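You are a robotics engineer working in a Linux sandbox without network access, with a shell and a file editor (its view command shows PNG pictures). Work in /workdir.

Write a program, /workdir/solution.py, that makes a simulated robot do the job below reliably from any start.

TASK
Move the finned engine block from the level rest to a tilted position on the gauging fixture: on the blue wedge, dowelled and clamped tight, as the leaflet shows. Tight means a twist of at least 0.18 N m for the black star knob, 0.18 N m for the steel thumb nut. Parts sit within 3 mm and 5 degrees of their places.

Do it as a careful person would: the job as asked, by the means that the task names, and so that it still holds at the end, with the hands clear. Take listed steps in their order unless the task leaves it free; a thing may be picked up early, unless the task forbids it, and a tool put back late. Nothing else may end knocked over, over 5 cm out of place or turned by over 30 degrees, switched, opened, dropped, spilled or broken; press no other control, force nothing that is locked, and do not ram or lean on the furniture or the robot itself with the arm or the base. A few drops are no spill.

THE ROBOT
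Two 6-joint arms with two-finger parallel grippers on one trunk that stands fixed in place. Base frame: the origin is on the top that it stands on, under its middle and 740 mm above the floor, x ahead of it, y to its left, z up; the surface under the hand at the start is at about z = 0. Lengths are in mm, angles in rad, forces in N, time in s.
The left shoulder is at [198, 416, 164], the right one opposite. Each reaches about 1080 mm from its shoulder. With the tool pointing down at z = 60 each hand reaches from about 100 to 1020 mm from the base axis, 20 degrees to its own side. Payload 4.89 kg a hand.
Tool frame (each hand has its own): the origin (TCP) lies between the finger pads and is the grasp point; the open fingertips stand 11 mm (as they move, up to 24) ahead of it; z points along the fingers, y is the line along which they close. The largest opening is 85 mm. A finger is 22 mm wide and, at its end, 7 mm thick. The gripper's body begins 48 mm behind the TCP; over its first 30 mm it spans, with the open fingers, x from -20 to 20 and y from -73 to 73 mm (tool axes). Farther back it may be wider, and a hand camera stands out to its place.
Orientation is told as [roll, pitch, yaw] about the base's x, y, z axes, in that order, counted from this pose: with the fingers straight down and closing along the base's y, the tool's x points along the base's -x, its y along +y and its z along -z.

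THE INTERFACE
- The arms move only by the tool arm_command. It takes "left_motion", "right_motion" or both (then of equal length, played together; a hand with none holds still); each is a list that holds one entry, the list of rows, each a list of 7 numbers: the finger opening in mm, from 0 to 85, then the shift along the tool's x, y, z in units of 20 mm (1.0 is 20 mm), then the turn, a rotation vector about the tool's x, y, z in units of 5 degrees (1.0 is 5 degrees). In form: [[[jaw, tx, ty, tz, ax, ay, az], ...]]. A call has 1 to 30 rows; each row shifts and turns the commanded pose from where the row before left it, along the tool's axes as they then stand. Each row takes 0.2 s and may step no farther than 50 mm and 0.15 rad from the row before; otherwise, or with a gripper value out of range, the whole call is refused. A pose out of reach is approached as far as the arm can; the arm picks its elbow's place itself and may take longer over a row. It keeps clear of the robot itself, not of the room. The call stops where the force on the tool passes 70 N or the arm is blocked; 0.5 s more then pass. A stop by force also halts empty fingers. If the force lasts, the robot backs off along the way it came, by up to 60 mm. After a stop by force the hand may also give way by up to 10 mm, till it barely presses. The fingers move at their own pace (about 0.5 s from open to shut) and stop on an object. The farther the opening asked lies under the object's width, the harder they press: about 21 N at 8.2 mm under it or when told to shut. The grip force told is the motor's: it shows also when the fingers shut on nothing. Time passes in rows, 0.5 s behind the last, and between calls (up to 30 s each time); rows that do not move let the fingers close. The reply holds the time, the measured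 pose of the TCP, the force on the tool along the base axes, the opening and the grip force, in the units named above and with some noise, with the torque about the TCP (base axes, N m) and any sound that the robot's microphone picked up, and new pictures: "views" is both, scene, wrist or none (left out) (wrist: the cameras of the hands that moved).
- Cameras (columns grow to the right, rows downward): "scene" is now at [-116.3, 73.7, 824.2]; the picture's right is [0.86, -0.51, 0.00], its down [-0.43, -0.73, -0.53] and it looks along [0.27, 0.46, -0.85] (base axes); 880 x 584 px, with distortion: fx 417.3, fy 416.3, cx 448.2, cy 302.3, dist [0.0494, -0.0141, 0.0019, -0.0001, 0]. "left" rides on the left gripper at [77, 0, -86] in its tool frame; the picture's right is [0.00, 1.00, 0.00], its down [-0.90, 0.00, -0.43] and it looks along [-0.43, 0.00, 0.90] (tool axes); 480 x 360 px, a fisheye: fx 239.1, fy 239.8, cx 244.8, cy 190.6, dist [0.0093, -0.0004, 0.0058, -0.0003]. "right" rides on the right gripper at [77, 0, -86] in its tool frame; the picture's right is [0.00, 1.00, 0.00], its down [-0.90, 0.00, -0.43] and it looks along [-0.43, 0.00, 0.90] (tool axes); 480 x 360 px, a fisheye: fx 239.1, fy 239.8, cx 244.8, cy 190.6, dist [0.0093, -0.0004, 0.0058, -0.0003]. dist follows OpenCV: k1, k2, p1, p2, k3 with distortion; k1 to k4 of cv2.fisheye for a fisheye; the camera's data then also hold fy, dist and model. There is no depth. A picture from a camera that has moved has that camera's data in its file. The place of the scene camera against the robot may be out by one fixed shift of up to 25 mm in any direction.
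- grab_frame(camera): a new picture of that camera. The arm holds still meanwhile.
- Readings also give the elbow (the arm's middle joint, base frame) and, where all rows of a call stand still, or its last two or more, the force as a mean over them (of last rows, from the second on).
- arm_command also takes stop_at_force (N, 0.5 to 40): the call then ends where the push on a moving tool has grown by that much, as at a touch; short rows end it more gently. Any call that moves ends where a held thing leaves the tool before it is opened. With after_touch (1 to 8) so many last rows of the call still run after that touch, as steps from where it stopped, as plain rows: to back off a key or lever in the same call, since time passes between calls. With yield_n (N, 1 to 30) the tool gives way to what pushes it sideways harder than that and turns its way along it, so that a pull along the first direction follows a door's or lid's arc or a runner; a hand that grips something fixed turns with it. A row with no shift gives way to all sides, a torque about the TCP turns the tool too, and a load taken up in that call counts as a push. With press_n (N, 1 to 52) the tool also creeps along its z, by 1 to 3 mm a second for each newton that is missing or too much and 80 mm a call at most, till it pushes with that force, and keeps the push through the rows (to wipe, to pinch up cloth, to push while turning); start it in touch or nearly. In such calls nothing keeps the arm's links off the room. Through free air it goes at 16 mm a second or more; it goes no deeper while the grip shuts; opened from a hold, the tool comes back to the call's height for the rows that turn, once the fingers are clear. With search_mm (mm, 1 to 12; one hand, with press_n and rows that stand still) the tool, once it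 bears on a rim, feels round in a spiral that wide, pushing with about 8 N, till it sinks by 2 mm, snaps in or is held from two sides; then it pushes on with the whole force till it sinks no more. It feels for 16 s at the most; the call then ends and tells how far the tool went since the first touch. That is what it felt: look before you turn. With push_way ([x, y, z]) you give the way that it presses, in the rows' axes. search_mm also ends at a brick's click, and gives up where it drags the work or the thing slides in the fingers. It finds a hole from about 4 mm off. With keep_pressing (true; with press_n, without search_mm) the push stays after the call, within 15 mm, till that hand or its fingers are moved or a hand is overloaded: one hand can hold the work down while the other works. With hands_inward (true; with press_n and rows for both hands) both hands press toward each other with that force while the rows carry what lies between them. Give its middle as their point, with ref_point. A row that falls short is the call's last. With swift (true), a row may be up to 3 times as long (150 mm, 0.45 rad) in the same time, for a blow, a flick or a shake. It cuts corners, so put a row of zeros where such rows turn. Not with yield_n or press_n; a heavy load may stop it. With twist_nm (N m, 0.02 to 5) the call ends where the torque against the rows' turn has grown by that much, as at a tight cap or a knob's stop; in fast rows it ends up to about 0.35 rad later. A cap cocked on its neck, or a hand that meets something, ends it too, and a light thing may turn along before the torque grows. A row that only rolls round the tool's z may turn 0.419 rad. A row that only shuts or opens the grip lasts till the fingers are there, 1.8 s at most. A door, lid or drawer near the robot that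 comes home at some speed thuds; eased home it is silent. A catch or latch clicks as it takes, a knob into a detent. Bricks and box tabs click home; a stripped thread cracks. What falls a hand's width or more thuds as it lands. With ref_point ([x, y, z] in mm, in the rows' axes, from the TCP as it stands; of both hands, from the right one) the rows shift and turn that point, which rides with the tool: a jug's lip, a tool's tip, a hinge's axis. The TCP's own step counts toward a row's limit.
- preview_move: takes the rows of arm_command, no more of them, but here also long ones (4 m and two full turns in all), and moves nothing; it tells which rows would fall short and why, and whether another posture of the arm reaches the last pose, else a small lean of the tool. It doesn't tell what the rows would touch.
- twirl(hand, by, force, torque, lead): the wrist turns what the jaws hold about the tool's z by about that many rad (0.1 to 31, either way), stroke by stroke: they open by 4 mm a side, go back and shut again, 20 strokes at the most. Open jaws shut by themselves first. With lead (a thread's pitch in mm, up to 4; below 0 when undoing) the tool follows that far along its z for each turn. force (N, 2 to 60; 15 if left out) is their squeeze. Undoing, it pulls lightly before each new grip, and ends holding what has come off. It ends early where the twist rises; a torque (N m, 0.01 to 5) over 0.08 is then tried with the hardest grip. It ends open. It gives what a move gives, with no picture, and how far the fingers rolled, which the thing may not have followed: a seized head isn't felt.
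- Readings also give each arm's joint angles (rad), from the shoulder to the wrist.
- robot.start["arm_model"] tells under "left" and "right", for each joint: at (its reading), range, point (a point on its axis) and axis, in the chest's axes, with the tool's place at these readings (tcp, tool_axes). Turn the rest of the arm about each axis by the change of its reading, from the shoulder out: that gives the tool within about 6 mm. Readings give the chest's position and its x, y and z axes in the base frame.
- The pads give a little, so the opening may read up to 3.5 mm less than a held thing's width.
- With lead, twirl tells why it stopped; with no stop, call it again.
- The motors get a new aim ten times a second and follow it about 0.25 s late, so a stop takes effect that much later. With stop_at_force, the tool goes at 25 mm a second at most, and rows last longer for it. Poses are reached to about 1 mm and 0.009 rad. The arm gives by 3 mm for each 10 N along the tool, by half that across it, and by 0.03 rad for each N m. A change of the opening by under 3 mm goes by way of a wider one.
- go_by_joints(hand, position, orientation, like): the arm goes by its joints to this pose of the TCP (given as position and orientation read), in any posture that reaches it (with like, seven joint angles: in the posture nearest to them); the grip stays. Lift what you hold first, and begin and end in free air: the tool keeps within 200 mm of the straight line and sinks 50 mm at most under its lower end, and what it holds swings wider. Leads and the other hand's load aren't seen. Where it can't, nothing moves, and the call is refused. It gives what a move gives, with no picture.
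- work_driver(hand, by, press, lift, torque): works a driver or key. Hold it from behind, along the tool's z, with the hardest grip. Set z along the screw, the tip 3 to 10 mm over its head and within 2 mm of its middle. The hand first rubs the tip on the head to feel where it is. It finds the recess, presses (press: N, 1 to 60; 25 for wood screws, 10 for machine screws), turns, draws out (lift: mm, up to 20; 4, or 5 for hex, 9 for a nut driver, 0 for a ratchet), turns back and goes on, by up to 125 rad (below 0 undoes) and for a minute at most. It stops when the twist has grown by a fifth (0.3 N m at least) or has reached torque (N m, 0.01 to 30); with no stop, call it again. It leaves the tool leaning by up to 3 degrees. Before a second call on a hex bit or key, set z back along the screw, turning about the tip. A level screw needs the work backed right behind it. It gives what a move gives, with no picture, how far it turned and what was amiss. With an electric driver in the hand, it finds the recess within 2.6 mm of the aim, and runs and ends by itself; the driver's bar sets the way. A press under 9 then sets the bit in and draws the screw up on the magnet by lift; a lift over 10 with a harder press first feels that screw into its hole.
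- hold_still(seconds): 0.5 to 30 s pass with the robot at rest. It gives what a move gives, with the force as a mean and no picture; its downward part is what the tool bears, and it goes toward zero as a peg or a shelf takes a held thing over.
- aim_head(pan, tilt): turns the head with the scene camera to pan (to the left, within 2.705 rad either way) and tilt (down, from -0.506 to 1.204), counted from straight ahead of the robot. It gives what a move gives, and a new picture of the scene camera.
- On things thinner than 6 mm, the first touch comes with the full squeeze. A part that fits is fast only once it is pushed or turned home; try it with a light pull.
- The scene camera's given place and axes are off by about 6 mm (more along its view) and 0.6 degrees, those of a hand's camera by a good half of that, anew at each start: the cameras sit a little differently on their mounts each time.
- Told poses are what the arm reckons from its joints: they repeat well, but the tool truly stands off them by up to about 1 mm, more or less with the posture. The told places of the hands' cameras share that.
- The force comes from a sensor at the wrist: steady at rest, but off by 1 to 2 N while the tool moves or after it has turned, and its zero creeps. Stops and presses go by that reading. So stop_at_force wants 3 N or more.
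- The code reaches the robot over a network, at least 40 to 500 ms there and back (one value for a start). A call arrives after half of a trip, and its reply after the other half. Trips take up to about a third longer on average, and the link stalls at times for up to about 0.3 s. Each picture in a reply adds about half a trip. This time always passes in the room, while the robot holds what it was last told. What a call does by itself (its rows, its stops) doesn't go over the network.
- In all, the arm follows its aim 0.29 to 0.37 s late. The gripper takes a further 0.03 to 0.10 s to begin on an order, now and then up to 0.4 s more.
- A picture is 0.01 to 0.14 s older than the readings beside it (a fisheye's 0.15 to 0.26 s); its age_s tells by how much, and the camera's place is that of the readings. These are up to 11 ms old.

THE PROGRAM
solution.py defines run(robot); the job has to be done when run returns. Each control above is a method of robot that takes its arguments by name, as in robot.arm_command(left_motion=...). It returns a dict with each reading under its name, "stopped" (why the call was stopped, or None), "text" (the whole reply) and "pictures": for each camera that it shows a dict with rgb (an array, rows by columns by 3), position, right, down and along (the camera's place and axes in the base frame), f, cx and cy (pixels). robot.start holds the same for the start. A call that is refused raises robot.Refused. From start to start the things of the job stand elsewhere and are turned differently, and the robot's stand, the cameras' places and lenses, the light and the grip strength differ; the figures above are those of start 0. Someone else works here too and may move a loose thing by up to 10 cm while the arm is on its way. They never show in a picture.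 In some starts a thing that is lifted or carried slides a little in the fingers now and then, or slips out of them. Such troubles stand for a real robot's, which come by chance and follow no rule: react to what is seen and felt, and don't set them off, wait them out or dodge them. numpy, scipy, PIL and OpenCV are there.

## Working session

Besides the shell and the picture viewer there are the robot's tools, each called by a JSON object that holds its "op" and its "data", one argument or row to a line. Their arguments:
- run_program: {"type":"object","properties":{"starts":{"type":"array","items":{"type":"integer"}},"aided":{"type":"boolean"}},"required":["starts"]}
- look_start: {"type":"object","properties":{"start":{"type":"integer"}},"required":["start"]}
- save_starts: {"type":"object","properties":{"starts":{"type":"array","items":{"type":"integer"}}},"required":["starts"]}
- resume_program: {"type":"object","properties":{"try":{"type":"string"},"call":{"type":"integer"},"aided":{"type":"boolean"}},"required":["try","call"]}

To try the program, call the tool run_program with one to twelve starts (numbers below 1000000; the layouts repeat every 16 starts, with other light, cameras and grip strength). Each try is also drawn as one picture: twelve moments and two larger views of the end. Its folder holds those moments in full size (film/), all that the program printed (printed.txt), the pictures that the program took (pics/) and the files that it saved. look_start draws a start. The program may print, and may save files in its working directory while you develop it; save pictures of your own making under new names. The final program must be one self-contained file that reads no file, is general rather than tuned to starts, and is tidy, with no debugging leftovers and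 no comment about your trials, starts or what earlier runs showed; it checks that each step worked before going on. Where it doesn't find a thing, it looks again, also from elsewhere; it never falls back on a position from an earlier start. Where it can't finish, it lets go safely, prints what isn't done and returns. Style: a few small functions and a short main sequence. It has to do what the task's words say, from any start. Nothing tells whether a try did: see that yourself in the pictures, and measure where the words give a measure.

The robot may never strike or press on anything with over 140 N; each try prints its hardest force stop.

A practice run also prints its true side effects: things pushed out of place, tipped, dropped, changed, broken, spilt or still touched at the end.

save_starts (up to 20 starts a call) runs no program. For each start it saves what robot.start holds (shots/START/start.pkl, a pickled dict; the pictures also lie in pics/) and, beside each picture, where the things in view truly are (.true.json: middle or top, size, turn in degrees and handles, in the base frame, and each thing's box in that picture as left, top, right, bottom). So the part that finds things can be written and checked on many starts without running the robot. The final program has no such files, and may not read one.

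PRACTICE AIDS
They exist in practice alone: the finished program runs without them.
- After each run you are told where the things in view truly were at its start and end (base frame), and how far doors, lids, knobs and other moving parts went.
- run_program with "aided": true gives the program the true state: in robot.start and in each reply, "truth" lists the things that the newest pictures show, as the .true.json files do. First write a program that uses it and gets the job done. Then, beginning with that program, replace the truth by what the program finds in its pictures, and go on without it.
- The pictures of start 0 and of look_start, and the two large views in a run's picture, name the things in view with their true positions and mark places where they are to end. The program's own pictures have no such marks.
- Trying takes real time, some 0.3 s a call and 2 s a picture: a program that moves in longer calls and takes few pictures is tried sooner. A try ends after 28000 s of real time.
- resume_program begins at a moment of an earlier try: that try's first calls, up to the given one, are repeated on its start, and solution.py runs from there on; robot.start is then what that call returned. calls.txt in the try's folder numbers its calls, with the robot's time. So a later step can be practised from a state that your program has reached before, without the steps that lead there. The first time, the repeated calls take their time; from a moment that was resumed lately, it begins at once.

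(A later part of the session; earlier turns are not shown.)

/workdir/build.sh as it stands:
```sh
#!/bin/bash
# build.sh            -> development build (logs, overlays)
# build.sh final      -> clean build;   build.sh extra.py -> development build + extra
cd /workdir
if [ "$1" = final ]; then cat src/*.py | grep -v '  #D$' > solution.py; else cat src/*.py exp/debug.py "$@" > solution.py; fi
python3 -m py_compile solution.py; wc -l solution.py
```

```bash
cd /workdir && cat src/d_parts.py src/e_find.py
```

```text
# ---------------------------------------------------------------- the parts and their grips

GREY, BRASS, BLUE, RED = range(4)
ROUND = [frame(rz=turn) for turn in range(0, 360, 15)]
HALF_TURN = [EYE, frame(rz=180)]
LEANS = (0, 10, -10, 20, -20, 30, -30, 40, -40, 50, -50)


@dataclass(eq=False)
class Kind:
    """A sort of thing.

    It covers a circle `core` wide however it lies. `rests` are its ways to lie on a level surface, upright first;
    `turns` leave it the same and `spins` are the yaws at which it looks different. `width` lies between
    the fingers, `sink` is how far it slides onto its seat, and `thread` how far it is then screwed down,
    with the fingertips `finger_height` over the seat. `grips` lists (cost, tool pose) for each width.
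    """
    name: str
    shape: Shape
    colour: int = GREY
    core: float = 40
    rests: tuple = (EYE,)
    turns: tuple = (EYE,)
    spins: tuple = (0,)
    width: float = 0
    sink: float = 0
    thread: float = 0
    finger_height: float = 0
    grips: dict = field(default_factory=dict)

    def looks(self, pose):
        """The shape that pictures show: a lying dowel mirrors the bench in its sides, and only its top gleams."""
        return dowel_shape(2.7, 1.2, *4.5 * pose[2, :2]) if self is DOWEL and abs(pose[2, 2]) < 0.5 else self.shape

    def doubt(self):
        """By how much a wrong pose may happen to fit a picture better than the right one."""
        return 0.06 if self.core > 20 else 0.18

    def settle(self, guesses, leaning, views, others):
        """The pose that best fits the pictures, and its share; one that keeps the height and slope of a guess is preferred."""
        guesses = [guess @ frame(rz=spin) for guess in guesses for spin in (self.spins if guess[2, 2] ** 2 > 0.8 and self.thread else [0])]
        level = [fit(self.looks(guess), guess, views, (4, 4, 0.5, 0.1, 0.1, 8), others) for guess in guesses]
        loose = [fit(self.looks(pose), pose, views, (4, 4, 4, 6, 6, 6), others) for pose in [*next(zip(*level)), *leaning]]
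        return max(level + [(pose, share - self.doubt()) for pose, share in loose], key=lambda one: one[1])

    def add_grips(self, axis, low, reach, leans=LEANS, cost=0, width=None):
        """Add grips that close along the y of `axis` and lean about it.

        The pads end `low` up its z and reach at most `reach` across it.
        """
        width = width or self.width
        for lean in leans:
            half = 11 * np.sqrt(2) * np.sin(np.radians(45 + abs(lean)))
            pad = axis @ frame(np.sign(lean) * max(0, half - reach), 0, low + half, ry=lean)
            tool = pad @ DOWN @ frame(z=11 - fingertip(width))
            self.grips.setdefault(width, []).append((cost + (lean / 18) ** 2 + (lean < 0), tool))


@dataclass(eq=False)
class Part:
    """A thing, with its last known pose in the base frame; `seat` is its place in its support's frame.

    `guesses` are the poses to try first in pictures. While it is in the fingers, `held` is its pose in the tool's frame.
    """
    kind: Kind
    support: "Part" = None
    seat: np.ndarray = None
    pose: np.ndarray = None
    held: np.ndarray = None
    guesses: list = field(default_factory=list)
    fitted: bool = False
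    tight: bool = False


def resting(shape, **turn):
    """The pose in which a shape, so turned, stands on the plane with its middle over the origin."""
    pose = frame(**turn) @ frame(*-shape.middle())
    return frame(z=-put(pose, np.vstack(shape.corners))[:, 2].min()) @ pose


def round_kind(name, shape, tilts, turns=ROUND, **facts):
    return Kind(name, shape, rests=[resting(shape, ry=tilt) for tilt in tilts], turns=turns, **facts)


FIXTURE = Kind("fixture", fixture_shape())
LEAFLET = Kind("leaflet", leaflet_shape())
HOLDER = Kind("dowel holder", holder_shape(), core=20, spins=range(0, 180, 6))
RED_WEDGE = Kind("red wedge", wedge_shape(frame(70, 0, 36, ry=10)), RED, rests=(frame(-82),), spins=range(0, 360, 4))
WEDGE = Kind("blue wedge", wedge_shape(FACE), BLUE, rests=(frame(-82),), spins=range(0, 360, 4), width=8, sink=21)
NUT = round_kind("thumb nut", collar_shape(9, 5.6, 13.9, 18, 4.15), (0, 49, 90, 180),
                 core=10, width=29, sink=13, thread=8, finger_height=4)
DISC = round_kind("clamp disc", collar_shape(18.5, 6.4, 24.6, 15, 4.35), (0, 90, 180),
                  colour=BRASS, core=10, width=49.5, sink=26.5)
KNOB = round_kind("star knob", knob_shape(), (0, 53.4, 90, 180), ROUND[::4],
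                  core=16, spins=(0, 20, 40), width=38, sink=11.5, thread=8, finger_height=13)
DOWEL = round_kind("dowel", dowel_shape(), (0, 90), ROUND + [frame(z=36, rx=180) @ turn for turn in ROUND],
                   core=4, width=12, sink=12)
BLOCK = Kind("engine block", block_shape(), turns=HALF_TURN, spins=range(0, 180, 6), width=55.6, sink=LONG_STUD)
BLOCK.rests = [resting(BLOCK.shape, **turn) for turn in ({}, {"rx": 90}, {"ry": 72}, {"rx": 180})]
PLAINEST = [WEDGE, RED_WEDGE, DISC, BLOCK, HOLDER, NUT, KNOB, DOWEL]

for quarter in (90, -90):
    WEDGE.add_grips(FACE @ frame(rz=quarter), 51, 16, (20, -20, 30, -30))
for quarter in (0, 90):
    BLOCK.add_grips(frame(rz=quarter), 42, 16, LEANS + (60, -60, 70, -70, 90, -90, 110, -110, 125, -125))
BLOCK.add_grips(frame(z=BLOCK_TOP, rx=180), 58, 16, LEANS + (60, -60), cost=9)
DOWEL.add_grips(EYE, 21, 16)
DOWEL.add_grips(EYE, 14, 3.5, (50, -50, 60, -60, 70, -70, 90, -90))
KNOB.add_grips(frame(rz=90), 11, 12)
for collar, low, top in ((NUT, 5.5, 18), (DISC, 7, 15), (KNOB, 11, 25.4)):
    collar.add_grips(EYE, low, 11, cost=3 * (collar is KNOB))
    collar.add_grips(EYE, low - 4, 11, (70, -70, 90, -90))
    collar.add_grips(frame(z=top, rx=180), 2.5, 11, cost=9)
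for small, length in ((NUT, 18), (KNOB, 25.4), (DOWEL, 36)):
    for aside, low in product((0, -6, 6), (-3.5, -1)):
        small.add_grips(frame(z=length / 2, ry=-90) @ frame(0, aside, rz=-90), low, 16, [0], abs(aside) / 4 + low / 2, length)


# ---------------------------------------------------------------- finding things

CELL = 4
CELLS = np.stack(np.meshgrid(np.arange(-80.0, 800, CELL), np.arange(-480.0, 1240, CELL), 0, indexing="ij"), -1)[:, :, 0]
CEILING = np.clip(90 + 1.4 * (CELLS[..., 0] - 260), 90, 280)
WALL = 400
TINTS = np.array([[0.1, 0.08], [0.3, -0.5], [-0.11, 0.49], [0.78, 0.04]])
FEET = np.array([SHOULDER[:2], SHOULDER[:2] * [1, -1], HEAD_POLE[0][0, :2]])
FROM_FEET = (norm(CELLS[..., None, :2] - FEET, axis=-1) - (85, 120, 130)).min(-1)


class Clues:
    """What one picture shows that is neither bare bench nor a thing already recognised."""

    def __init__(self, view, bench_tint):
        tint = view.tint - bench_tint
        self.view, self.grain, self.open = view, view.grain.copy(), view.free > 0
        self.bare = self.open & (norm(tint, axis=2) < 0.06) & (abs(view.grain) < 0.2)
        self.colour = np.where(self.bare, -1, norm(tint[:, :, None] - TINTS, axis=3).argmin(2))

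    def silhouette(self, shape, pose):
        mask = np.zeros_like(self.view.free)
        for corners in shape.corners:
            rim = put(pose, np.linspace(corners, corners[:, None], 7).reshape(-1, 3) if len(corners) < 9 else corners)
            cv2.fillConvexPoly(mask, cv2.convexHull(self.view.project(rim).round().astype(np.int32)), 1)
        return mask

    def strike_out(self, shape, pose):
        mask = cv2.dilate(self.silhouette(shape, pose), np.ones((5, 5), np.uint8)) > 0
        self.grain[mask], self.open[mask] = 0, False

    def see_through(self, shape, pose):
        """Strike out only the edges and the plain top of a thing that others may stand on."""
        silhouette, brightness = self.silhouette(shape, pose), self.view.image.mean(2)
        inside = silhouette * self.view.free > 0
        if inside.any():
            self.colour[inside & (abs(brightness - np.median(brightness[inside])) < 0.2) & (abs(self.grain) < 0.2)] = -1
        mask = cv2.morphologyEx(silhouette, cv2.MORPH_GRADIENT, np.ones((5, 5), np.uint8))
        for pixel in self.view.outline(shape, pose)[1].round().astype(int):
            cv2.circle(mask, pixel, 3, 1, -1)
        self.grain[mask > 0], self.open[mask > 0] = 0, False

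    def agreement(self, shape, pose, shifts):
        """How well the picture's edges run along the shape's, for each small shift of it."""
        outline = self.view.outline(shape, pose)
        points, pixels, normals, weights = (column[::len(outline[0]) // 80 + 1] for column in outline)
        points = put(pose, points)
        slopes = self.view.project((points + np.eye(3)[:, None]).reshape(-1, 3)).reshape(3, -1) - pixels.ravel()
        moved = pixels + (shifts @ slopes).reshape(len(shifts), -1, 2)
        along = (sample(self.grain, moved) @ (weights * (normals @ [1, -1j]) ** 2)).real
        return along / np.maximum(sample(self.open, moved) @ weights, max(0.75 * weights.sum(), 8))


def commonest_tint(views):
    tints = np.vstack([view.tint[view.free > 0][::20] for view in views])
    middle = np.median(tints, 0)
    for _ in range(10):
        middle = tints[norm(tints - middle, axis=1) < 0.07].mean(0)
    return middle


def carve(clues):
    """How high things may stand over each cell: up to where some picture shows bare bench behind."""
    heights, taken = 0 * CEILING, CEILING > 0
    for z in range(4, 280, 8):
        for clue in clues:
            taken[taken] = ~sample(clue.bare, clue.view.project(np.float32(CELLS[taken] + z * UP)))
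        taken &= z < CEILING
        heights[taken] = z + 4
    return heights


def walled(heights):
    """Add a wall along the far end of the bare bench."""
    end = CELLS[(heights == 0).sum(1) > 60, 0, 0].max(initial=600)
    return np.where(CELLS[..., 0] > end + 8, WALL, heights)


def vote(clues, points, colours):
    """For a map of points, the share of the pictures that show something of these colours there."""
    seen = ayes = 0
    for clue in clues:
        pixels = clue.view.project(np.float32(points.reshape(-1, 3)))
        counts = sample(clue.open, pixels)
        seen, ayes = seen + counts, ayes + (counts & np.isin(sample(clue.colour, pixels), colours))
    return np.float32(ayes / np.maximum(seen, 1)).reshape(points.shape[:2])


def steepest(clues, point, count=4):
    """The pictures that show a point from the steepest."""
    clues = [clue for clue in clues if sample(clue.view.free, clue.view.project(point + ring(25, 0, corners=4))).all()]
    return sorted(clues, key=lambda clue: angle(clue.view.camera()[:3, 3] - point, UP))[:count]


def search(shape, attitudes, spots, clues):
    """For each patch of the spots and each attitude, the best score and pose; the best of all first."""
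    found = []
    while len(spots):
        close = norm(spots - spots[0], axis=1) < min(norm(clue.view.camera()[:3, 3] - spots[0]) for clue in clues) / 4
        patch, spots, middle = spots[close], spots[~close], spots[close].mean(0)
        near = steepest(clues, middle)
        for attitude in attitudes if near else ():
            scores = sum(clue.agreement(shape, frame(*middle) @ attitude, patch - middle) for clue in near) / max(len(near), 2)
            found.append((scores.max(), frame(*patch[scores.argmax()]) @ attitude))
    return sorted(found, key=lambda one: -one[0])


def tilts(degrees):
    return [frame(rx=degrees * np.cos(way), ry=degrees * np.sin(way)) for way in np.arange(8) * np.pi / 4]


def around(point, reach, step, lifts=(0,)):
    offsets = np.arange(-reach, reach + 1, step)
    return point + np.stack(np.meshgrid(offsets, offsets, lifts), -1).reshape(-1, 3)


def find_oblong(inside, outside, length, width):
    """The pose, up to a half turn, of the oblong that best covers `inside` and has `outside` round it."""
    size, best = int(norm(inside.shape)), (-np.inf, None)
    box = np.array([length, width]) // CELL // 2 * 2 + 1
    for yaw in np.arange(0, 180, 1.5):
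        place = frame(*np.array(inside.shape) / 2, rz=yaw) @ frame(-size / 2, -size / 2)
        within, without = (cv2.warpAffine(np.float32(mask.T), place[:2, [0, 1, 3]], (size, size), flags=cv2.WARP_INVERSE_MAP)
                           for mask in (inside, outside))
        rim = cv2.boxFilter(without, -1, box + 8, normalize=False) - cv2.boxFilter(without, -1, box, normalize=False)
        _, score, _, at = cv2.minMaxLoc(2 * cv2.blur(within, box) + rim / np.float32(np.prod(box + 8) - np.prod(box)))
        if score > best[0]:
            best = score, frame(*CELLS[0, 0] + CELL * (place @ frame(*at))[:3, 3], rz=yaw)
    return best[1]


def find_large(kind, oblong_pose, views, clues, **how):
    """Fit a large thing whose outline is roughly known; returns its pose and the share of its edges found."""
    attitudes = [frame(rz=numbers(oblong_pose)[5] + half + turn) @ resting(kind.shape) for half in (0, 180) for turn in (-2, 0, 2)]
    rough = search(kind.shape, attitudes, around(oblong_pose[:3, 3], 16, 2), clues)
    if not rough:
        raise Trouble(f"the {kind.name} is not in view")
    return fit(kind.shape, rough[0][1], views, (5, 5, 0.5, 0.1, 0.1, 1), reaches=(8, 6, 4, 3, 2, 1.5), **how)


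def small_places(clues, ground):
    """The cells away from the bench's near edge, the robot's feet and things far larger than a part."""
    busy = np.uint8(cv2.blur(vote(clues, ground + 8 * UP, range(len(TINTS))), (3, 3)) > 0.4)
    large = cv2.dilate(cv2.erode(busy, np.ones((39, 39), np.uint8)), np.ones((43, 43), np.uint8))
    return (large == 0) & (FROM_FEET > 15) & (CELLS[..., 0] > -10)


def tilted(kind, poses, clues):
    """Search on from level poses, for a part that leans on something."""
    found = []
    for pose in poses:
        middle = centre(kind.shape, pose)
        attitudes = [wobble @ frame(*-middle) @ pose for wobble in tilts(11) + tilts(22)]
        spots = around(middle, *((15, 3) if kind.core > 20 else (8, 2)), (-6, -2, 2, 6, 10))
        found += [(score - kind.doubt() / 2, pose) for score, pose in search(kind.looks(pose), attitudes, spots, clues)]
    return sorted(found, key=lambda one: -one[0])


def find_part(kind, clues, ground, allowed, unlikely, may_lean):
    """For the few likeliest places of a part, its poses there: one for each way to rest, and perhaps a leaning one."""
    found = []
    for rest in kind.rests:
        votes = vote(clues, ground + UP * min(25, centre(kind.shape, rest)[2]), [kind.colour])
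        spots = ground[allowed & (cv2.blur(votes, (int(kind.core / CELL),) * 2) > 0.55)]
        if kind.core < 20:
            spots = (spots[:, None] + around(0, 1, 2)).reshape(-1, 3)
        yaws = kind.spins if abs(rest[2, 2]) > 0.99 else range(0, 360, 10 if kind.core < 20 else 6)
        found.append(search(kind.looks(rest), [frame(rz=yaw) @ rest for yaw in yaws], spots, clues))
    starts = found[0][:8 if kind.core > 20 else 1] + [ones[0] for ones in found[1:] if ones]
    found.append(tilted(kind, [pose for _, pose in starts if may_lean], clues))
    middles = np.array([centre(kind.shape, pose) for ones in found for _, pose in ones]).reshape(-1, 3)
    scores = np.array([score for ones in found for score, _ in ones]) - unlikely(middles)
    least = scores.max(initial=-np.inf) - 0.18
    for _ in range(4):
        if (scores > least).any():
            middle = middles[scores.argmax()]
            scores[norm(middles - middle, axis=1) < 25] = -np.inf
            *level, leaning = [[pose for _, pose in ones if norm(centre(kind.shape, pose) - middle) < 25][:1] for ones in found]
            yield sum(level, []) or leaning, leaning


class Relief:
    """Things of unknown shape, given by how high they stand over each cell."""

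    solids = ()

    def __init__(self, heights):
        coarse = cv2.dilate(np.where((heights > 0) & (FROM_FEET > 20), heights, -1.0), np.ones((3, 3)))[::2, ::2]
        self.gaps = distance_transform_edt(coarse[..., None] < np.arange(0, WALL, 2 * CELL), sampling=2 * CELL)

    def distance(self, points, within):
        return map_coordinates(self.gaps, (points - CELLS[0, 0]).T / (2 * CELL), order=1, mode="nearest").clip(0, within)


def footprints(things, margin):
    """Which cells lie under the things or within the margin of that."""
    mask = np.zeros(CEILING.shape, np.uint8)
    for shape, pose in things:
        corners = (put(pose, np.vstack(shape.corners)) - CELLS[0, 0]) / CELL
        cv2.fillConvexPoly(mask, cv2.convexHull(corners[:, 1::-1].round().astype(np.int32)), 1)
    return cv2.distanceTransform(1 - mask, cv2.DIST_L2, 5) * CELL <= margin
```

```bash
cd /workdir && cat src/f_bench.py src/h_main.py
```

```text
# ---------------------------------------------------------------- what is known of the bench

LOOKOUTS = [(190, 930), (400, 950), (450, 720), (260, 740), (380, 500), (380, 300), (280, 120), (430, 0), (320, -200)]


class Bench:
    """The two hands, the job's parts in the leaflet's order, and what else stands about."""

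    def __init__(self, robot):
        self.left, self.right = Hand(robot, "left"), Hand(robot, "right")
        self.left.other, self.right.other = self.right, self.left
        self.fixture, self.leaflet = Part(FIXTURE, fitted=True), Part(LEAFLET, fitted=True)
        wedge = Part(WEDGE, self.fixture, frame(z=PLATE_TOP))
        self.job = [wedge, Part(NUT, self.fixture, frame(STUD_X, 0, PLATE_TOP + 8)),
                    *(Part(DOWEL, wedge, FACE @ frame(x, 0, -12)) for x in (-DOWEL_X, DOWEL_X)),
                    Part(BLOCK, wedge, FACE), Part(DISC, wedge, FACE @ frame(z=73)), Part(KNOB, wedge, FACE @ frame(z=88))]
        self.parts = [self.fixture, self.leaflet, Part(RED_WEDGE), Part(HOLDER), *self.job]
        self.heights, self.relief, self.tint = CEILING, Relief(CEILING), None
        self.surveys, self.doubted, self.tried, self.drop = 0, [], [], None

    def things(self, *without):
        """The (shape, pose) of all that stands about, the unknown things first."""
        standing = [part for part in self.parts if part.pose is not None and part.held is None and part not in without]
        return [(self.relief, EYE), *((part.kind.shape, part.pose) for part in standing)]

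    def seat(self, part):
        return part.pose if part.support is None else self.seat(part.support) @ part.seat

    def on_seat(self, part):
        """The poses that a part may have if it has got onto its seat."""
        return [self.seat(part) @ frame(z=z) for z in {0, part.kind.thread}]

    def in_reach(self, part, points):
        """Which points the arm can swing round to once the parts that go on before this one are on."""
        things = [(other.kind.shape, self.seat(other)) for other in self.job[:self.job.index(part)]]
        return self.left.housing_gap(np.array([frame(*point + 60 * UP) @ DOWN for point in points]), things) > 4

    def best_way(self, poses, scores, load=None):
        """The index of the best of the poses to which the left hand finds a way; None if there is none."""
        for best in np.argsort(-scores)[:12]:
            if np.isfinite(scores[best]) and self.left.route(poses[best], self.things(), load) is not None:
                return best

    def travel(self, hand, goal, load=None):
        """Go there in short legs, as the hand drifts over long ones."""
        path = hand.route(goal, self.things(), load)
        log("  travel", hand.side, None if path is None else len(path), numbers(goal @ DOWN))  #D
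        if path is None:
            raise Trouble(f"the {hand.side} hand finds no free way")
        for leg in np.split(path, range(len(path) - 5, 1, -12)[::-1]):
            if not hand.play([*leg, leg[-1]]) or norm((hand.tcp - leg[-1])[:3, 3]) > 10:
                log("  astray", numbers(inv(leg[-1]) @ hand.tcp), hand.joints(), said(hand))  #D
                raise Trouble(f"the {hand.side} hand was stopped on its way: {hand.stopped}")

    def park(self, hand):
        self.travel(hand, hand.mirrored(skeleton(PARKED[None])[0][0]))

    def view(self):
        hand = self.left
        return View(hand.snap(), hand.tcp, hand.opening, np.vstack([hand.balls(), self.right.balls()]))

    def views_from(self, choices):
        """One picture for each choice of (poses, costs), from the cheapest pose that has room."""
        hand, views = self.left, []
        for poses, costs in choices:
            room = np.minimum(*(hand.leeway(poses, opening, self.things()) for opening in (hand.opening, 85)))
            best = self.best_way(poses, np.where(room > 6, np.minimum(room, 15) - costs, -np.inf))
            if best is not None:
                self.travel(hand, poses[best])
                if hand.jaw < 85:
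                    hand.set_jaw(85)
                views.append(self.view())
        if not views:
            raise Trouble("the hand finds no place to look from")
        return views

    def look(self, point, distance, yaws):
        """Pictures of a point, one from about each yaw."""
        slants = [(0, EYE)] + [(degrees / 4, tilt) for degrees in (12, 24, 36, 48) for tilt in tilts(degrees)]
        ways = [(cost + abs(turn) / 10 + back / 10, frame(*point) @ tilt @ frame(z=distance + back, rz=turn))
                for cost, tilt in slants for turn in (0, -20, 20, -45, 45) for back in (0, 60)]
        costs, poses = map(np.array, zip(*ways))
        return self.views_from((poses @ frame(rz=yaw) @ DOWN, costs) for yaw in yaws)

    def sweep(self):
        """Pictures of the whole bench from above, from other places each time."""
        change = (0, 1, -1)[self.surveys % 3]
        self.surveys += 1
        lookouts = [frame(x + 20 * abs(change), y + 50 * change, 310, ry=25 if x < 330 else 10) @ frame(rz=25 * change) @ DOWN
                    for x, y in LOOKOUTS[::1 if self.left.tcp[1, 3] > 400 else -1]]
        shifts = np.array([frame(x) for x in (0, 60, 120, 180)])
        return self.views_from((shifts @ pose, shifts[:, 0, 3] / 10) for pose in lookouts)

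    def find_fixture(self, views):
        """Find the fixture, and by its known shape the camera's true place on the hand."""
        View.mount, self.tint = views[0].told_mount, commonest_tint(views)
        clues = [Clues(view, self.tint) for view in views]
        heights = carve(clues)
        pose, share = find_large(FIXTURE, find_oblong(heights > 0, heights == 0, 406, 126), views, clues, calibrate=True)
        if share > 0.45:
            self.relief = Relief(walled(carve(clues)))
            views = views + self.look(put(pose, np.array([[60, 0, PLATE_TOP]]))[0], 130, (-135, -45, 45, 135))
            pose, share = fit(FIXTURE.shape, pose, views, (5, 5, 0.5, 0.1, 0.1, 1), reaches=(12, 8, 6, 4, 3, 2, 1.5, 1.5), calibrate=True)
        log("fixture %.2f" % share, numbers(pose), "mount", numbers(inv(views[0].told_mount) @ View.mount), len(views))  #D
        if share < 0.5:
            raise Trouble("the fixture is not found")
        self.fixture.pose = pose

    def floors(self):
        """What loose parts may lie on, besides the bench."""
        return [part for part in (self.fixture, self.job[0]) if part.fitted]

    def clues(self, views, *without):
        """What the pictures show besides the things whose places are known."""
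        clues = [Clues(view, self.tint) for view in views]
        for clue in clues:
            for floor in self.floors():
                clue.see_through(floor.kind.shape, floor.pose)
            for thing in self.things(*self.floors(), *without)[1:]:
                clue.strike_out(*thing)
        return clues

    def ground(self):
        """The cells, raised where they lie on the fixture or on the foot of the wedge."""
        ground = CELLS.copy()
        for level, part in product((PLATE_TOP, PAD_TOP), self.floors()):
            points = put(inv(part.pose), CELLS.reshape(-1, 3) + (level - 2) * UP)
            ground[part.kind.shape.distance(points, 1).reshape(CEILING.shape) == 0, 2] = level
        return ground

    def unlikely(self, points):
        """How unlikely a missing part's middle is at each point: far off, inside a floor, or where one was sought in vain."""
        far = norm(points - self.fixture.pose[:3, 3], axis=1) - 550 if self.drop is None else norm((points - self.drop)[:, :2], axis=1) - 100
        buried = sum(floor.kind.shape.distance(put(inv(floor.pose), points), 9) < 3.5 for floor in self.floors())
        return np.clip(far / 2000, 0, 0.2) + 0.5 * buried + 0.12 * sum(norm(points - other, axis=1) < 25 for other in self.doubted)

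    def weigh(self, part, clues, guesses, leaning=()):
        """The share of the part's edges that the pictures show at best near the guesses, its pose then, and the guesses."""
        near = [clue.view for clue in steepest(clues, guesses[0][:3, 3])] if guesses else []
        pose, share = part.kind.settle(guesses, leaning, near, self.things(part)) if near else (None, 0)
        return share, pose, guesses

    def seek(self, part, clues, allowed, may_lean):
        """Search the allowed cells for a part; tells of the best place what `weigh` does."""
        places = find_part(part.kind, clues, self.ground(), allowed, self.unlikely, may_lean)
        found = [self.weigh(part, clues, *guesses) for guesses in places]
        found = [(share - self.unlikely(centre(part.kind.shape, pose)[None])[0], pose, guesses) for share, pose, guesses in found if share]
        log("   sought", part.kind.name, ["%.2f (%d,%d)" % (one[0], *one[1][:2, 3]) for one in found])  #D
        return max(found, key=lambda one: one[0], default=(0, None, []))

    def map_the_rest(self):
        """Keep as things of unknown shape only what is not a known one."""
        self.heights = np.where(footprints(self.things()[1:], 32) & (self.heights < WALL), 0, self.heights)
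        self.relief = Relief(cv2.morphologyEx(self.heights, cv2.MORPH_OPEN, np.ones((3, 3))))

    def take_stock(self, views):
        """Find the things that are not yet fitted: where they were, else anywhere, the plainest first."""
        show("stock", views, FIXTURE, self.fixture.pose, state=[(p.pose, p.guesses, p.fitted) for p in self.parts], tint=self.tint, drop=self.drop, doubted=self.doubted)  #D
        clues = [Clues(view, self.tint) for view in views]
        self.heights = heights = walled(carve(clues))
        tall = (heights > 60) & (norm(CELLS - self.fixture.pose[:3, 3], axis=2) < 480) & (heights < WALL)
        pose, share = find_large(LEAFLET, find_oblong(tall, heights == 0, 200, 426), views, clues)
        self.leaflet.pose = pose if share > 0.5 else None
        loose = sorted((part for part in self.parts if not part.fitted), key=lambda part: PLAINEST.index(part.kind))
        earlier = [self.weigh(part, clues, part.guesses, [part.pose][:part.pose is not None]) for part in loose]
        for part, (share, pose, _) in zip(loose, earlier):
            part.pose = pose if share > 0.6 else None
        clues = self.clues(views)
        allowed = small_places(clues, self.ground()) & (heights < WALL)
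        for part, before in zip(loose, earlier):
            if part.pose is None:
                share, part.pose, part.guesses = max(before, self.seek(part, clues, allowed, part.kind.core > 20), key=lambda one: one[0])
                log("  found", part.kind.name, "%.2f (%.2f)" % (share, before[0]), len(part.guesses), None if part.pose is None else told(part.kind, part.pose))  #D
                if share < 0.2:
                    part.pose = None
                for clue in clues if share > 0.3 else ():
                    clue.strike_out(part.kind.shape, part.pose)
        self.map_the_rest()

    def survey(self):
        views = self.sweep()
        if self.fixture.pose is None:
            self.find_fixture(views)
        self.take_stock(views)

    def inspect(self, part):
        """Measure a part from two sides, where it was last seen or else at its seat; if it isn't plain there, search round."""
        kind = part.kind
        if part.pose is None:
            part.pose, part.guesses = self.seat(part), self.on_seat(part)
        for _ in range(3):
            point = centre(kind.shape, part.pose)
            views = self.look(point, 130 if kind.core > 20 else 80, (-50, 50))
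            pose, share = kind.settle(part.guesses, [part.pose], views, self.things(part))
            show("inspect", views, kind, pose, guesses=part.guesses, last=part.pose, things=self.things(part), state=[(p.pose, p.guesses, p.fitted) for p in self.parts], tint=self.tint, drop=self.drop, doubted=self.doubted)  #D
            if share < 0.6:
                log("  unsure %.2f" % share, told(kind, pose))  #D
                other = self.seek(part, self.clues(views, part), norm(CELLS - point * [1, 1, 0], axis=2) < 140, True)
                if other[0] > max(share + 0.05, 0.5):
                    share, pose, part.guesses = other
            log("inspect", kind.name, "%.2f" % share, told(kind, pose), "seat", numbers(inv(self.seat(part)) @ pose), now(self.left))  #D
            if share < 0.35:
                break
            part.pose = pose
            if norm(centre(kind.shape, pose) - point) < 25:
                return self.map_the_rest()
        self.doubted.append(point)
        part.guesses = self.on_seat(part)
        raise Trouble(f"the {kind.name} is not where it was expected")


# ---------------------------------------------------------------- the job

def height_over_seat(bench, part):
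    """How high the part stands over its seat; infinite if it is not square over it."""
    for seat in seat_for(bench, part).poses:
        offset = numbers(inv(seat) @ part.pose)
        if norm(offset[:2]) < 3 and norm(offset[3:5]) < 6 and abs(offset[5]) < 8:
            return abs(offset[2])
    return np.inf


def is_beside_wedge(bench, part):
    """Whether the part lies on or beside the wedge's place."""
    points = put(inv(bench.seat(bench.job[0])) @ part.pose, part.kind.shape.edges[:, :3])
    return WEDGE.shape.distance(points, 99).min() < 45


def in_the_way(bench, loose):
    """A part that has to be set aside first, if any.

    That is one at the wedge's place before its turn, or one that the arm could not swing round to in its turn,
    or else what already keeps the arm from it.
    """
    for part in (part for part in loose if part.pose is not None):
        if is_beside_wedge(bench, part):
            if part is not loose[0]:
                return part
        elif not bench.in_reach(part, [part.pose[:3, 3]])[0]:
            stack = [other for other in bench.job if other.kind in (BLOCK, DISC) and other.pose is not None]
            return next((other for other in stack[::-1] if is_beside_wedge(bench, other)), part)


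def install(bench, part):
    """Look at a part, and do what it still needs: carry it toward its seat, or screw it down there."""
    bench.inspect(part)
    height, thread = height_over_seat(bench, part), part.kind.thread
    if height < 3 and (part.tight or not thread):
        part.fitted = True
        log("FITTED", part.kind.name, now(bench.left))  #D
    elif thread and height < thread + 3:
        part.tight = tighten(bench, part)
    else:
        move(bench, part, [seat_for(bench, part), *rests_for(bench, part)])


def get_ready(bench):
    """Fold the arms up, and look over the bench till all the parts are found."""
    for hand in (bench.right, bench.left):
        hand.fold()
    for _ in range(3):
        try:
            bench.survey()
            if all(part.pose is not None for part in bench.job):
                return
        except Trouble as trouble:
            print(f"Looking again, as {trouble}.")
    if bench.fixture.pose is None:
        raise Trouble("the fixture is not found")


def work(bench):
    """Fit the parts in the leaflet's order; after any trouble, let go and look over the bench anew."""
    troubles = 0
    for _ in range(70):
        loose = [part for part in bench.job if not part.fitted]
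        if not loose:
            return
        try:
            if troubles:
                let_go(bench)
                bench.survey()
            if part := in_the_way(bench, loose):
                bench.inspect(part)
                move(bench, part, rests_for(bench, part))
            else:
                install(bench, loose[0])
            troubles = 0
        except Trouble as trouble:
            log("TROUBLE", trouble, now(bench.left))  #D
            troubles += 1
            if troubles > 7:
                raise
            print(f"Looking again, as {trouble}.")
    raise Trouble("the parts would not go into their places")


def run(robot):
    bench = Bench(robot)
    watch(robot, bench)  #D
    try:
        get_ready(bench)
        work(bench)
        bench.park(bench.left)
        print("The block is set up on the blue wedge, dowelled and clamped tight.")
    except Trouble as trouble:
        print(f"Stopped, as {trouble}. Not done:", ", ".join(part.kind.name for part in bench.job if not part.fitted) or "parking")
        with suppress(Trouble):
            let_go(bench)
            bench.park(bench.left)
```

```bash
cd /workdir && cat src/g_skills.py
```

```text
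# ---------------------------------------------------------------- taking and leaving parts

SPREAD, BACK_OFF, HOVER = 16, 50, 15


@dataclass
class Place:
    """Poses in which a part may be left, and how far it is slid into them against `up`."""
    poses: np.ndarray
    up: np.ndarray
    sink: float
    is_seat: bool = False

    def allows(self, grips):
        """Only a part that is held from above can be measured well enough for its seat."""
        return (grips[..., 2, 2] < -0.78) | (not self.is_seat)


def seat_for(bench, part):
    seat = bench.seat(part)
    return Place(seat @ np.array(ROUND if part.kind.thread else part.kind.turns), seat[:3, 2], part.kind.sink, True)


def rests_for(bench, part):
    """Roomy places on the bare bench: for the part standing upright, then for its other ways to rest."""
    kind, things, lattice = part.kind, bench.things(part), np.s_[70::10, ::10]
    points = CELLS[lattice].reshape(-1, 3)
    merits = np.minimum(gaps_at(points + 8 * UP, things), FROM_FEET[lattice].ravel() - 50)
    merits -= 0.1 * norm(points - bench.fixture.pose[:3, 3], axis=1) + 1000 * ~bench.in_reach(part, points + (-25, 25, 0))
    righting = np.array([turn @ grip for turn in HALF_TURN for cost, grip in kind.grips[kind.width] if cost < 12])
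    places = []
    for rest in kind.rests:
        poses = np.array([frame(*point) @ yaw @ rest for point in points[np.argsort(-merits)[:3]] for yaw in ROUND[::2]])
        poses = poses[room_gap(carried(poses, kind.shape.balls(EYE)), things) > 20]
        if abs(rest[2, 2]) < 0.9:
            poses = poses[np.isfinite(roominess(bench.left, kind.width, poses[:, None] @ righting, things, 50 * UP)).any(1)]
            poses = np.concatenate([poses @ turn for turn in HALF_TURN])
        places.append(Place(poses, UP, 20))
    return places


def roominess(hand, width, tools, things, lift):
    """How good each of an array of tool poses is to take or leave a part in; -inf where there is no room."""
    poses, wide = tools.reshape(-1, 4, 4), width + SPREAD
    scores = -0.3 * abs(np.nan_to_num(joints_for(poses)[:, 5]))
    for moved, opening in ((poses, width), (poses, wide), (poses @ frame(z=-BACK_OFF), wide), (shifted(poses, lift), width)):
        left = np.isfinite(scores)
        room = hand.leeway(moved[left], opening, things)
        scores[left] += np.where(room > 1, np.minimum(room, 12) / 4, -np.inf)
    return scores.reshape(tools.shape[:-2])


def way_out(bench, part):
    """How a part is lifted clear: along its seat's axis if it is on that, else straight up."""
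    seat = bench.seat(part)
    offset = (inv(seat) @ part.pose)[:3]
    on_axis = norm(offset[:2, 3]) < 8 and abs(offset[2, 2]) > 0.95
    return seat[:3, 2] * max(part.kind.sink + HOVER - offset[2, 3], 20) if on_axis else 50 * UP


def choose_grip(bench, part, places):
    """A grip, if any, by which the part can be taken and left at the first place that allows it; its width; the part's turn."""
    hand, kind, things = bench.left, part.kind, bench.things(part)
    turned, choices = part.pose @ np.array(kind.turns), []
    for width, listed in kind.grips.items():
        costs, grips = map(np.array, zip(*listed))
        tools = turned[:, None] @ grips
        taking = roominess(hand, width, tools, things, way_out(bench, part)) - costs
        for tool in bench.tried:
            taking -= 5 * (norm((tools - tool) * [30, 30, 30, 1], axis=(2, 3)) < 10)
        choices.append((width, grips, tools, taking))
    for place, (width, grips, tools, taking) in product(places, choices):
        usable, leaving = np.isfinite(taking).any(0) & place.allows(grips), np.full(len(grips), -np.inf)
        scores = roominess(hand, width, place.poses[:, None] @ grips[usable], things, place.up * (place.sink + HOVER))
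        leaving[usable] = scores.max(0, initial=-np.inf)
        best = bench.best_way(tools.reshape(-1, 4, 4) @ frame(z=-BACK_OFF), (taking + leaving).ravel())
        if best is not None:
            turn, grip = divmod(best, len(grips))
            log("grip", kind.name, "seat" if place.is_seat else "rest%.0f" % angle(place.poses[0][:3, 2], UP), "w%.0f take %.1f leave %.1f lean %.0f" % (width, taking[turn, grip], leaving[grip], angle(grips[grip][:3, 2], -UP)), usable.sum())  #D
            return grips[grip], width, turned[turn]


def take(bench, part, grip, width, pose):
    """Look once more from just before the part, close the fingers on it and lift it."""
    hand, kind, lift = bench.left, part.kind, way_out(bench, part)
    hand.set_jaw(width + SPREAD)
    bench.travel(hand, pose @ grip @ frame(z=-BACK_OFF))
    view = bench.view()
    before = pose  #D
    pose, share = fit(kind.looks(pose), pose, [view], (1.5, 1.5, 0.2, 0.1, 0.1, 1), bench.things(part))
    log("take", kind.name, "%.2f" % share, numbers(inv(before) @ pose), now(hand))  #D
    show("take", [view], kind, pose, before=before, things=bench.things(part))  #D
    tool = pose @ grip
    bench.tried.append(tool)
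    if share < 0.3:
        raise Trouble(f"the {kind.name} has been moved")
    if not (hand.slide(tool, stop_at_force=10) and hand.slide(tool)):
        raise Trouble(f"the hand met something on its way to the {kind.name}")
    hand.set_jaw(0)
    log("  shut", numbers(inv(tool) @ hand.tcp), now(hand))  #D
    if abs(hand.opening - width) > 5:
        hand.set_jaw(width + SPREAD)
        bench.doubted.append(centre(kind.shape, pose))
        raise Trouble(f"the fingers missed the {kind.name}")
    part.held = inv(grip @ frame(*numbers(inv(tool) @ hand.tcp) * [1, 0, 1, 0, 1, 0]))
    part.guesses, part.fitted, bench.tried = bench.on_seat(part), False, []
    if not hand.slide(shifted(hand.tcp, lift), 8):
        raise Trouble(f"the {kind.name} did not come along: {hand.stopped}")


def check_hold(bench, part, view, misses):
    """Measure how the part lies in the fingers; tells whether it was seen there.

    It may have sunk, or have swung, which takes plainer proof unless it has struck something. A dowel shows no swing.
    """
    hand, kind, things = bench.left, part.kind, bench.things()
    if not hand.holds():
        raise Trouble(f"the {kind.name} has slipped out of the fingers")
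    x, _, z = -UP @ hand.tcp[:3, :3]
    pads = hand.tcp @ frame(z=fingertip(hand.opening) - 11, ry=np.degrees(np.arctan2(x, z)))
    last, views = hand.tcp @ part.held, [view.without(things[1:])]
    results = [fit(kind.looks(last), last, views, (0.4, 0.3, 0.3, 0.3, 0.3, 2), things, pads, (3, 2, 1.5))]
    for sunk, swung in product((1, 5), [0] if kind is DOWEL else (0, 8, -8)):
        guess = pads @ frame(z=sunk, ry=swung) @ inv(pads) @ last
        pose, share = fit(kind.looks(last), guess, views, (0.4, 0.3, 3, 0.3, 6 if swung else 0.3, 2), things, pads)
        results.append((pose, share - (0.12 + 0.2 * bool(swung)) / (1 + misses)))
    pose, share = max(results, key=lambda one: one[1])
    log("  hold", np.array([one[1] for one in results]), numbers(inv(pads) @ pose @ inv(hand.tcp @ part.held) @ pads), now(hand))  #D
    show("hold", [view], kind, pose, held=part.held, things=bench.things())  #D
    if share > 0.25:
        part.held = inv(hand.tcp) @ pose
    return share > 0.25


def choose_goal(bench, part, places):
    """The first place that the part can be left at as it is held, and a roomy pose there that needs little turning."""
    hand = bench.left
    for place in filter(lambda place: place.allows(part.held), places):
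        tools, lift = place.poses @ inv(part.held), place.up * (place.sink + HOVER)
        scores = roominess(hand, hand.opening, tools, bench.things(), lift)
        scores += [3 * is_near(hand.tcp, hover) for hover in shifted(tools, lift)]
        best = bench.best_way(shifted(tools, lift), scores, part.kind.shape.balls(part.held))
        if best is not None:
            return place, place.poses[best]
    raise Trouble(f"there is no room to leave the {part.kind.name}")


def is_near(pose, other):
    step = numbers(inv(pose) @ other)
    return norm(step[:3]) < 10 and norm(step[3:]) < 5


def lower(hand, part, place, goal):
    """Slide the held part down into its place, feeling for the hole if need be; tells whether it got there."""
    tool, thread = goal @ inv(part.held), part.kind.thread * place.is_seat

    def height():
        return (hand.tcp - tool)[:3, 3] @ place.up - thread

    def miss():  #D
        return np.r_[((hand.tcp @ part.held - goal)[:3, 3]) @ place.poses[0][:3, :3], numbers(inv(goal) @ hand.tcp @ part.held)[3:]]  #D
    for _ in range(2):
        hand.slide(shifted(tool, place.up * (place.sink + 4)), stop_at_force=8)
    log("  over", miss(), now(hand))  #D
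    hand.slide(shifted(tool, place.up * (thread - (4 if place.is_seat else 15))), 4, stop_at_force=5)
    log("  touch %.1f" % height(), miss(), now(hand))  #D
    if place.is_seat and hand.holds():
        for _ in range(5):
            before = height()
            hand.press(place.up, 6)
            log("  press %.1f" % height(), miss(), now(hand))  #D
            if not 1.5 < height() < before - 1.5:
                break
        if height() > 1.5:
            hand.press(place.up, 10, search_mm=4)
            log("  search %.1f" % height(), miss(), now(hand), said(hand))  #D
    return hand.holds() and (-5 < height() < 2.5 or not place.is_seat)


def leave(bench, part, places):
    """Carry the held part to the first of the places that will take it, and let go of it there."""
    hand, kind, misses = bench.left, part.kind, 0
    for _ in range(12):
        view = bench.view()
        sure = check_hold(bench, part, view, misses) and misses < 2
        place, goal = choose_goal(bench, part, [place for place in places if sure or not place.is_seat])
        hover = shifted(goal @ inv(part.held), place.up * (place.sink + HOVER))
        if not is_near(hand.tcp, hover):
            bench.travel(hand, hover, kind.shape.balls(part.held))
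            continue
        if place.is_seat:
            support = bench.seat(part.support)
            others = [*bench.things(part.support), (kind.shape, hand.tcp @ part.held)]
            seen, share = fit(part.support.kind.shape, support, [view], (0.9, 0.9, 0.3, 0.03, 0.03, 0.2), others, frame(*goal[:3, 3]), (3, 2, 1.5))
            log("  local %.2f" % share, numbers(inv(place.poses[0]) @ seen @ inv(support) @ place.poses[0]))  #D
            s2, share = fit(FIXTURE.shape, bench.fixture.pose, [view], (0.9, 0.9, 0.3, 0.03, 0.03, 0.2), [*bench.things(bench.fixture), others[-1]], frame(*goal[:3, 3]), (3, 2, 1.5))  #D
            log("  fixtu %.2f" % share, numbers(inv(place.poses[0]) @ s2 @ inv(bench.fixture.pose) @ place.poses[0]))  #D
            show("local", [view], part.support.kind, seen, things=others)  #D
            goal = seen @ inv(support) @ goal
        if lower(hand, part, place, goal):
            part.pose, part.held, bench.drop = hand.tcp @ part.held, None, None
            part.guesses = [goal @ frame(z=kind.thread * place.is_seat)]
            hand.set_jaw(hand.opening + SPREAD - 4)
            hand.slide(hand.tcp @ frame(z=-BACK_OFF))
            return
        misses += 1
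        hand.slide(hover, 8)
    raise Trouble(f"the {kind.name} could not be put down")


def pushes(bench, part):
    """The ways to push a part along with one fingertip, as (merit, opening, first tool pose, shift)."""
    kind, things, middle = part.kind, bench.things(part), centre(part.kind.shape, part.pose)
    points = put(part.pose, kind.shape.edges[:, :3]) - middle
    slants = np.array([tilt @ turn @ DOWN for tilt in (EYE, *tilts(15), *tilts(30), *tilts(45)) for turn in ROUND[::6]])
    slants[:, 2, 3] = points[:, 2].min() + 3 + abs(slants[:, 2, :2]) @ (11, 3.5)
    for way, length in product(ROUND, (40, 70)):
        ahead, reach = way[:3, 0], points @ way[:3, 0]
        track = middle + np.outer(np.linspace(0, length + reach.max(), 20), ahead)
        if gaps_at(track, things).min() < 3:
            continue
        end = middle + length * ahead
        merit = min(gaps_at(end[None] + 30 * UP, things)[0], norm(end - SHOULDER * [1, 1, 0]) - 170, 60)
        for opening, side in ((0, 0), (70, -38.5), (70, 38.5)):
            tools = frame(*middle + (reach.min() - 14) * ahead) @ way @ slants @ frame(0, side, -fingertip(opening))
            room = np.minimum(*(bench.left.leeway(poses, opening, bench.things()) for poses in (tools, tools @ frame(z=-BACK_OFF))))
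            for shift in np.outer(np.linspace(0, length + 8, 7)[1:], ahead):
                room[room > 0] = np.minimum(room[room > 0], bench.left.leeway(shifted(tools[room > 0], shift), opening, things))
            if room.max() > 0:
                best = np.argmax(np.where(room > 0, np.minimum(room, 5) - 5 * tools[:, 2, 2], -np.inf))
                yield merit + 3 * min(room[best], 5), opening, tools[best], shift


def push_out(bench, part):
    """Push a part that can't be gripped where it lies toward more room."""
    hand, choices = bench.left, list(pushes(bench, part))
    if not choices:
        raise Trouble(f"there is no room to take the {part.kind.name}")
    merit, opening, tool, shift = max(choices, key=lambda choice: choice[0])
    log("push", part.kind.name, len(choices), "%.0f" % merit, opening, numbers(tool @ DOWN), shift)  #D
    hand.set_jaw(opening)
    bench.travel(hand, tool @ frame(z=-BACK_OFF))
    if not hand.slide(tool, stop_at_force=8):
        raise Trouble(f"the hand met something on its way to the {part.kind.name}")
    hand.slide(shifted(tool, shift), 5, stop_at_force=12)
    log("  pushed", (hand.tcp - tool)[:3, 3], now(hand))  #D
    part.pose = shifted(part.pose, (hand.tcp - tool)[:3, 3] - 8 * unit(shift))
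    part.guesses = [part.pose]
    hand.slide(shifted(hand.tcp @ frame(z=-BACK_OFF), -5 * unit(shift)), stop_at_force=15)


def move(bench, part, places):
    """Carry the part to the first of the places that it can be brought to, or else push it where it can be gripped."""
    if choice := choose_grip(bench, part, places):
        take(bench, part, *choice)
        leave(bench, part, places)
    else:
        push_out(bench, part)


def let_go(bench):
    """Set down what is held, open the fingers and draw back."""
    for part in bench.job:
        if part.held is not None and bench.left.holds():
            try:
                return leave(bench, part, rests_for(bench, part))
            except Trouble:
                if bench.left.holds():
                    bench.left.slide(shifted(bench.left.tcp, -bench.left.tcp[2, 3] * UP), 10, stop_at_force=5)
        if part.held is not None:
            part.held, bench.drop = None, bench.left.tcp[:3, 3]
    for hand in (bench.left, bench.right):
        if hand.jaw == 0:
            hand.set_jaw(hand.opening + SPREAD - 4)
        backs = np.array([hand.tcp @ frame(z=-BACK_OFF), shifted(hand.tcp, BACK_OFF * UP)])
        room = hand.leeway(backs, hand.opening, bench.things())
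        if hand.tcp[2, 3] < 250 and room.max() > 0:
            hand.slide(backs[np.argmax(room > 0)], stop_at_force=15)


# ---------------------------------------------------------------- tightening

FINGER_ROOM = 11


class Turner:
    """A hand set along a stud, with the run of yaws over which it has room to turn the part on it clockwise."""

    def __init__(self, hand, kind, seat, things):
        self.hand, self.wide, self.base = hand, kind.width + FINGER_ROOM, seat @ frame(z=kind.finger_height + fingertip(kind.width))
        self.drag, choices, turns = 0, [], np.arange(0, 720, 5)
        for self.offset in (0, 6):
            self.first = 0
            poses = np.array([self.at(turn) for turn in turns])
            free = np.min([hand.leeway(poses, opening, things) for opening in (kind.width, self.wide)], 0) > 1
            entry = np.min([hand.leeway(poses @ frame(z=-back), self.wide, things) for back in (15, 30, BACK_OFF)], 0)
            for start in range(72):
                count = int(np.cumprod(free[start:start + 35]).sum())
                if count and entry[start:start + count].max() > 1:
                    way_in = entry[start:start + count].argmax()
                    roll = abs(joints_for(hand.mirrored(poses[start + count // 2]))[5])
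                    choices.append((5 * count - self.offset - roll, self.offset, turns[start], 5 * (count - 1), 5 * way_in))
        _, self.offset, self.first, self.span, self.entry = max(choices, default=(0, 0, 0, 0, 0))

    def at(self, turn, down=0):
        return self.base @ frame(z=-down, rz=-self.first - turn) @ DOWN @ frame(self.offset)

    def open_and_roll(self, turn):
        self.hand.set_jaw(self.wide)
        start = (numbers(inv(self.at(0)) @ self.hand.tcp)[5] + 90) % 360 - 90
        self.hand.play([self.at(step) for step in np.linspace(start, turn, int(abs(turn - start) / 8) + 2)])
        self.hand.slide(self.at(turn))

    def centre(self):
        """Shutting on the part draws the hand toward its middle. The wrist feels some twist, `drag`, from rolling alone."""
        idle = []
        for turn in (self.span, min(self.span, 90), 0):
            self.open_and_roll(turn)
            idle.append(self.hand.twist(self.base))
            self.hand.set_jaw(0)
            aim = self.at(turn)
            log("  centre %.2f idle %.2f" % ((inv(aim) @ self.hand.tcp)[1, 3], idle[-1]), now(self.hand))  #D
            if not self.hand.holds():
                raise Trouble("the fingers shut on nothing at the stud")
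            self.base = shifted(self.base, aim[:3, 1] * (inv(aim) @ self.hand.tcp)[1, 3])
        self.drag = max(idle) - idle[-1]
        self.open_and_roll(0)

    def stroke(self):
        """Shut, turn, open and roll back in one call; tells whether the part turned freely."""
        turns = np.linspace(0, self.span, int(self.span / 23) + 2)
        forth = [self.at(turn, turn / 200) for turn in (*turns, self.span)]
        back = [self.at(turn) for turn in turns[::-1]]
        jaws = [self.wide] + [0] * len(forth) + [self.wide] * len(back)
        start = shifted(self.at(0), (self.hand.tcp - self.at(0))[:3, 3])
        free = self.hand.play([self.at(0), *forth, *back], jaws, start, twist_nm=0.16 + self.drag, swift=True)
        log("  stroke %.2f" % self.hand.twist(self.base), numbers(inv(self.at(0)) @ self.hand.tcp), now(self.hand))  #D
        return free

    def proof(self):
        """Turn on in small steps, till the twist is ample or the fingers have slipped past a corner; the most twist met."""
        self.open_and_roll(0)
        idle, most = self.hand.twist(self.base), -np.inf
        self.hand.set_jaw(0)
        twists = []  #D
        for turn in range(0, 36, 3):
            self.hand.play([self.at(turn + 3)], start=self.at(turn))
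            most = max(most, self.hand.twist(self.base))
            twists.append(self.hand.twist(self.base))  #D
            if most > idle + 0.35:
                break
        self.hand.set_jaw(self.wide)
        log("  proof %.2f %.2f" % (idle, self.hand.twist(self.base)), np.array(twists), now(self.hand))  #D
        idle = max(idle, self.hand.twist(self.base))
        self.open_and_roll(0)
        return most - idle


def tighten(bench, part):
    """Screw the part down and prove its twist; tells whether it is tight."""
    kind, seat = part.kind, bench.seat(part)
    turner = Turner(bench.left, kind, seat, bench.things(part))
    if turner.span < 100:
        bench.park(bench.left)
        turner = max(turner, Turner(bench.right, kind, seat, bench.things(part)), key=lambda one: one.span)
    hand, tight = turner.hand, False
    log("tighten", kind.name, hand.side, turner.offset, turner.first, turner.span, turner.entry)  #D
    if turner.span < 40:
        raise Trouble(f"there is no room to turn the {kind.name}")
    hand.set_jaw(turner.wide)
    bench.travel(hand, turner.at(turner.entry, -BACK_OFF))
    if not hand.slide(turner.at(turner.entry), stop_at_force=10):
        raise Trouble(f"the hand met something on its way to the {kind.name}")
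    turner.centre()
    for _ in range(int(12 * 360 / turner.span)):
        if not turner.stroke():
            twist = turner.proof()
            tight = twist > 0.28 or (twist > 0.21 and turner.proof() > 0.21)
            if tight:
                break
    turner.open_and_roll(turner.entry)
    hand.slide(turner.at(turner.entry, -BACK_OFF))
    part.guesses = bench.on_seat(part)
    if hand is bench.right:
        bench.park(hand)
    return tight
```

```bash
cd /workdir && ./build.sh exp/drops.py && cat exp/debug.py && cat exp/lg.sh
```

```text
1739 solution.py


import time
T0 = time.time()
np.set_printoptions(suppress=True, precision=2, linewidth=220)
LOG = open('log.txt', 'w')
CALLS = [0]
SHOWN = []
RECORD = open('record.pkl', 'wb')
def log(*a): print(*a, file=LOG, flush=True)
def told(kind, pose): return np.r_[centre(kind.shape, pose), np.degrees(np.arctan2(pose[1, 0], pose[0, 0])), angle(pose[:3, 2], UP)].round(1)
def now(h):
    r = h.reply; s = h.side
    return 'c%d t%.0f r%.0f F%s jaw %.1f %s %s' % (CALLS[0], r['t'], time.time() - T0, np.array(r[s + '_ft_force']).round(1), h.opening, (h.stopped or '')[:90], r.get('sound') or '')
def said(h): return ' '.join(l for l in h.reply['text'].splitlines() if not l.startswith(('left_', 'right_', 'chest', 'head', 't:')))[:300]
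def show(tag, views, kind, pose, things=(), **more):
    import pickle
    names = {id(k.shape): k.name for k in PLAINEST + [FIXTURE, LEAFLET]}
    pickle.dump(dict(tag=tag, kind=kind.name, pose=pose, call=CALLS[0], first=len(SHOWN) + 1, mount=View.mount, views=[(v.picture['position'], v.tcp, v.opening) for v in views],
                     things=[(names[id(s)], p) for s, p in things if id(s) in names], **more), RECORD); RECORD.flush()
    for v in views:
        im = cv2.resize(v.picture['rgb'], None, fx=2, fy=2, interpolation=cv2.INTER_CUBIC)
        for q in v.outline(kind.shape, pose, things)[1]: cv2.circle(im, tuple((2 * q + .5).round().astype(int)), 0, (255, 0, 255), -1)
        SHOWN.append(1)
        cv2.imwrite('v%03d_%s_%s.jpg' % (len(SHOWN), tag, kind.name.split()[-1]), im[:, :, ::-1], [cv2.IMWRITE_JPEG_QUALITY, 88])
def watch(robot, bench):
    class Counted:
        def __getattr__(self, name):
            f = getattr(robot, name)
            if name in ('start', 'Refused'): return f
            def g(**k):
                r = f(**k); CALLS[0] += 1
                if r.get('sound'): log('    SOUND', r['sound'], 'c%d' % CALLS[0])
                return r
            return g
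    bench.left.robot = bench.right.robot = Counted()
#!/bin/bash
# lg.sh run_start [from-regex] [n]  -> compact log
grep -v '^  stroke\|^  fixtu' runs/$1/log.txt | sed -e 's/stopped in row/STOP/; s/ (left hand)//; s/the force on the tool changed.*//; s/; the commanded.*//; s/  */ /g; s/\[ /[/g; s/ r[0-9]* F/ F/' | awk -v pat="$2" -v n="${3:-1000}" 'pat==""||$0~pat{on=1} on&&k++<n' | cut -c1-170
```

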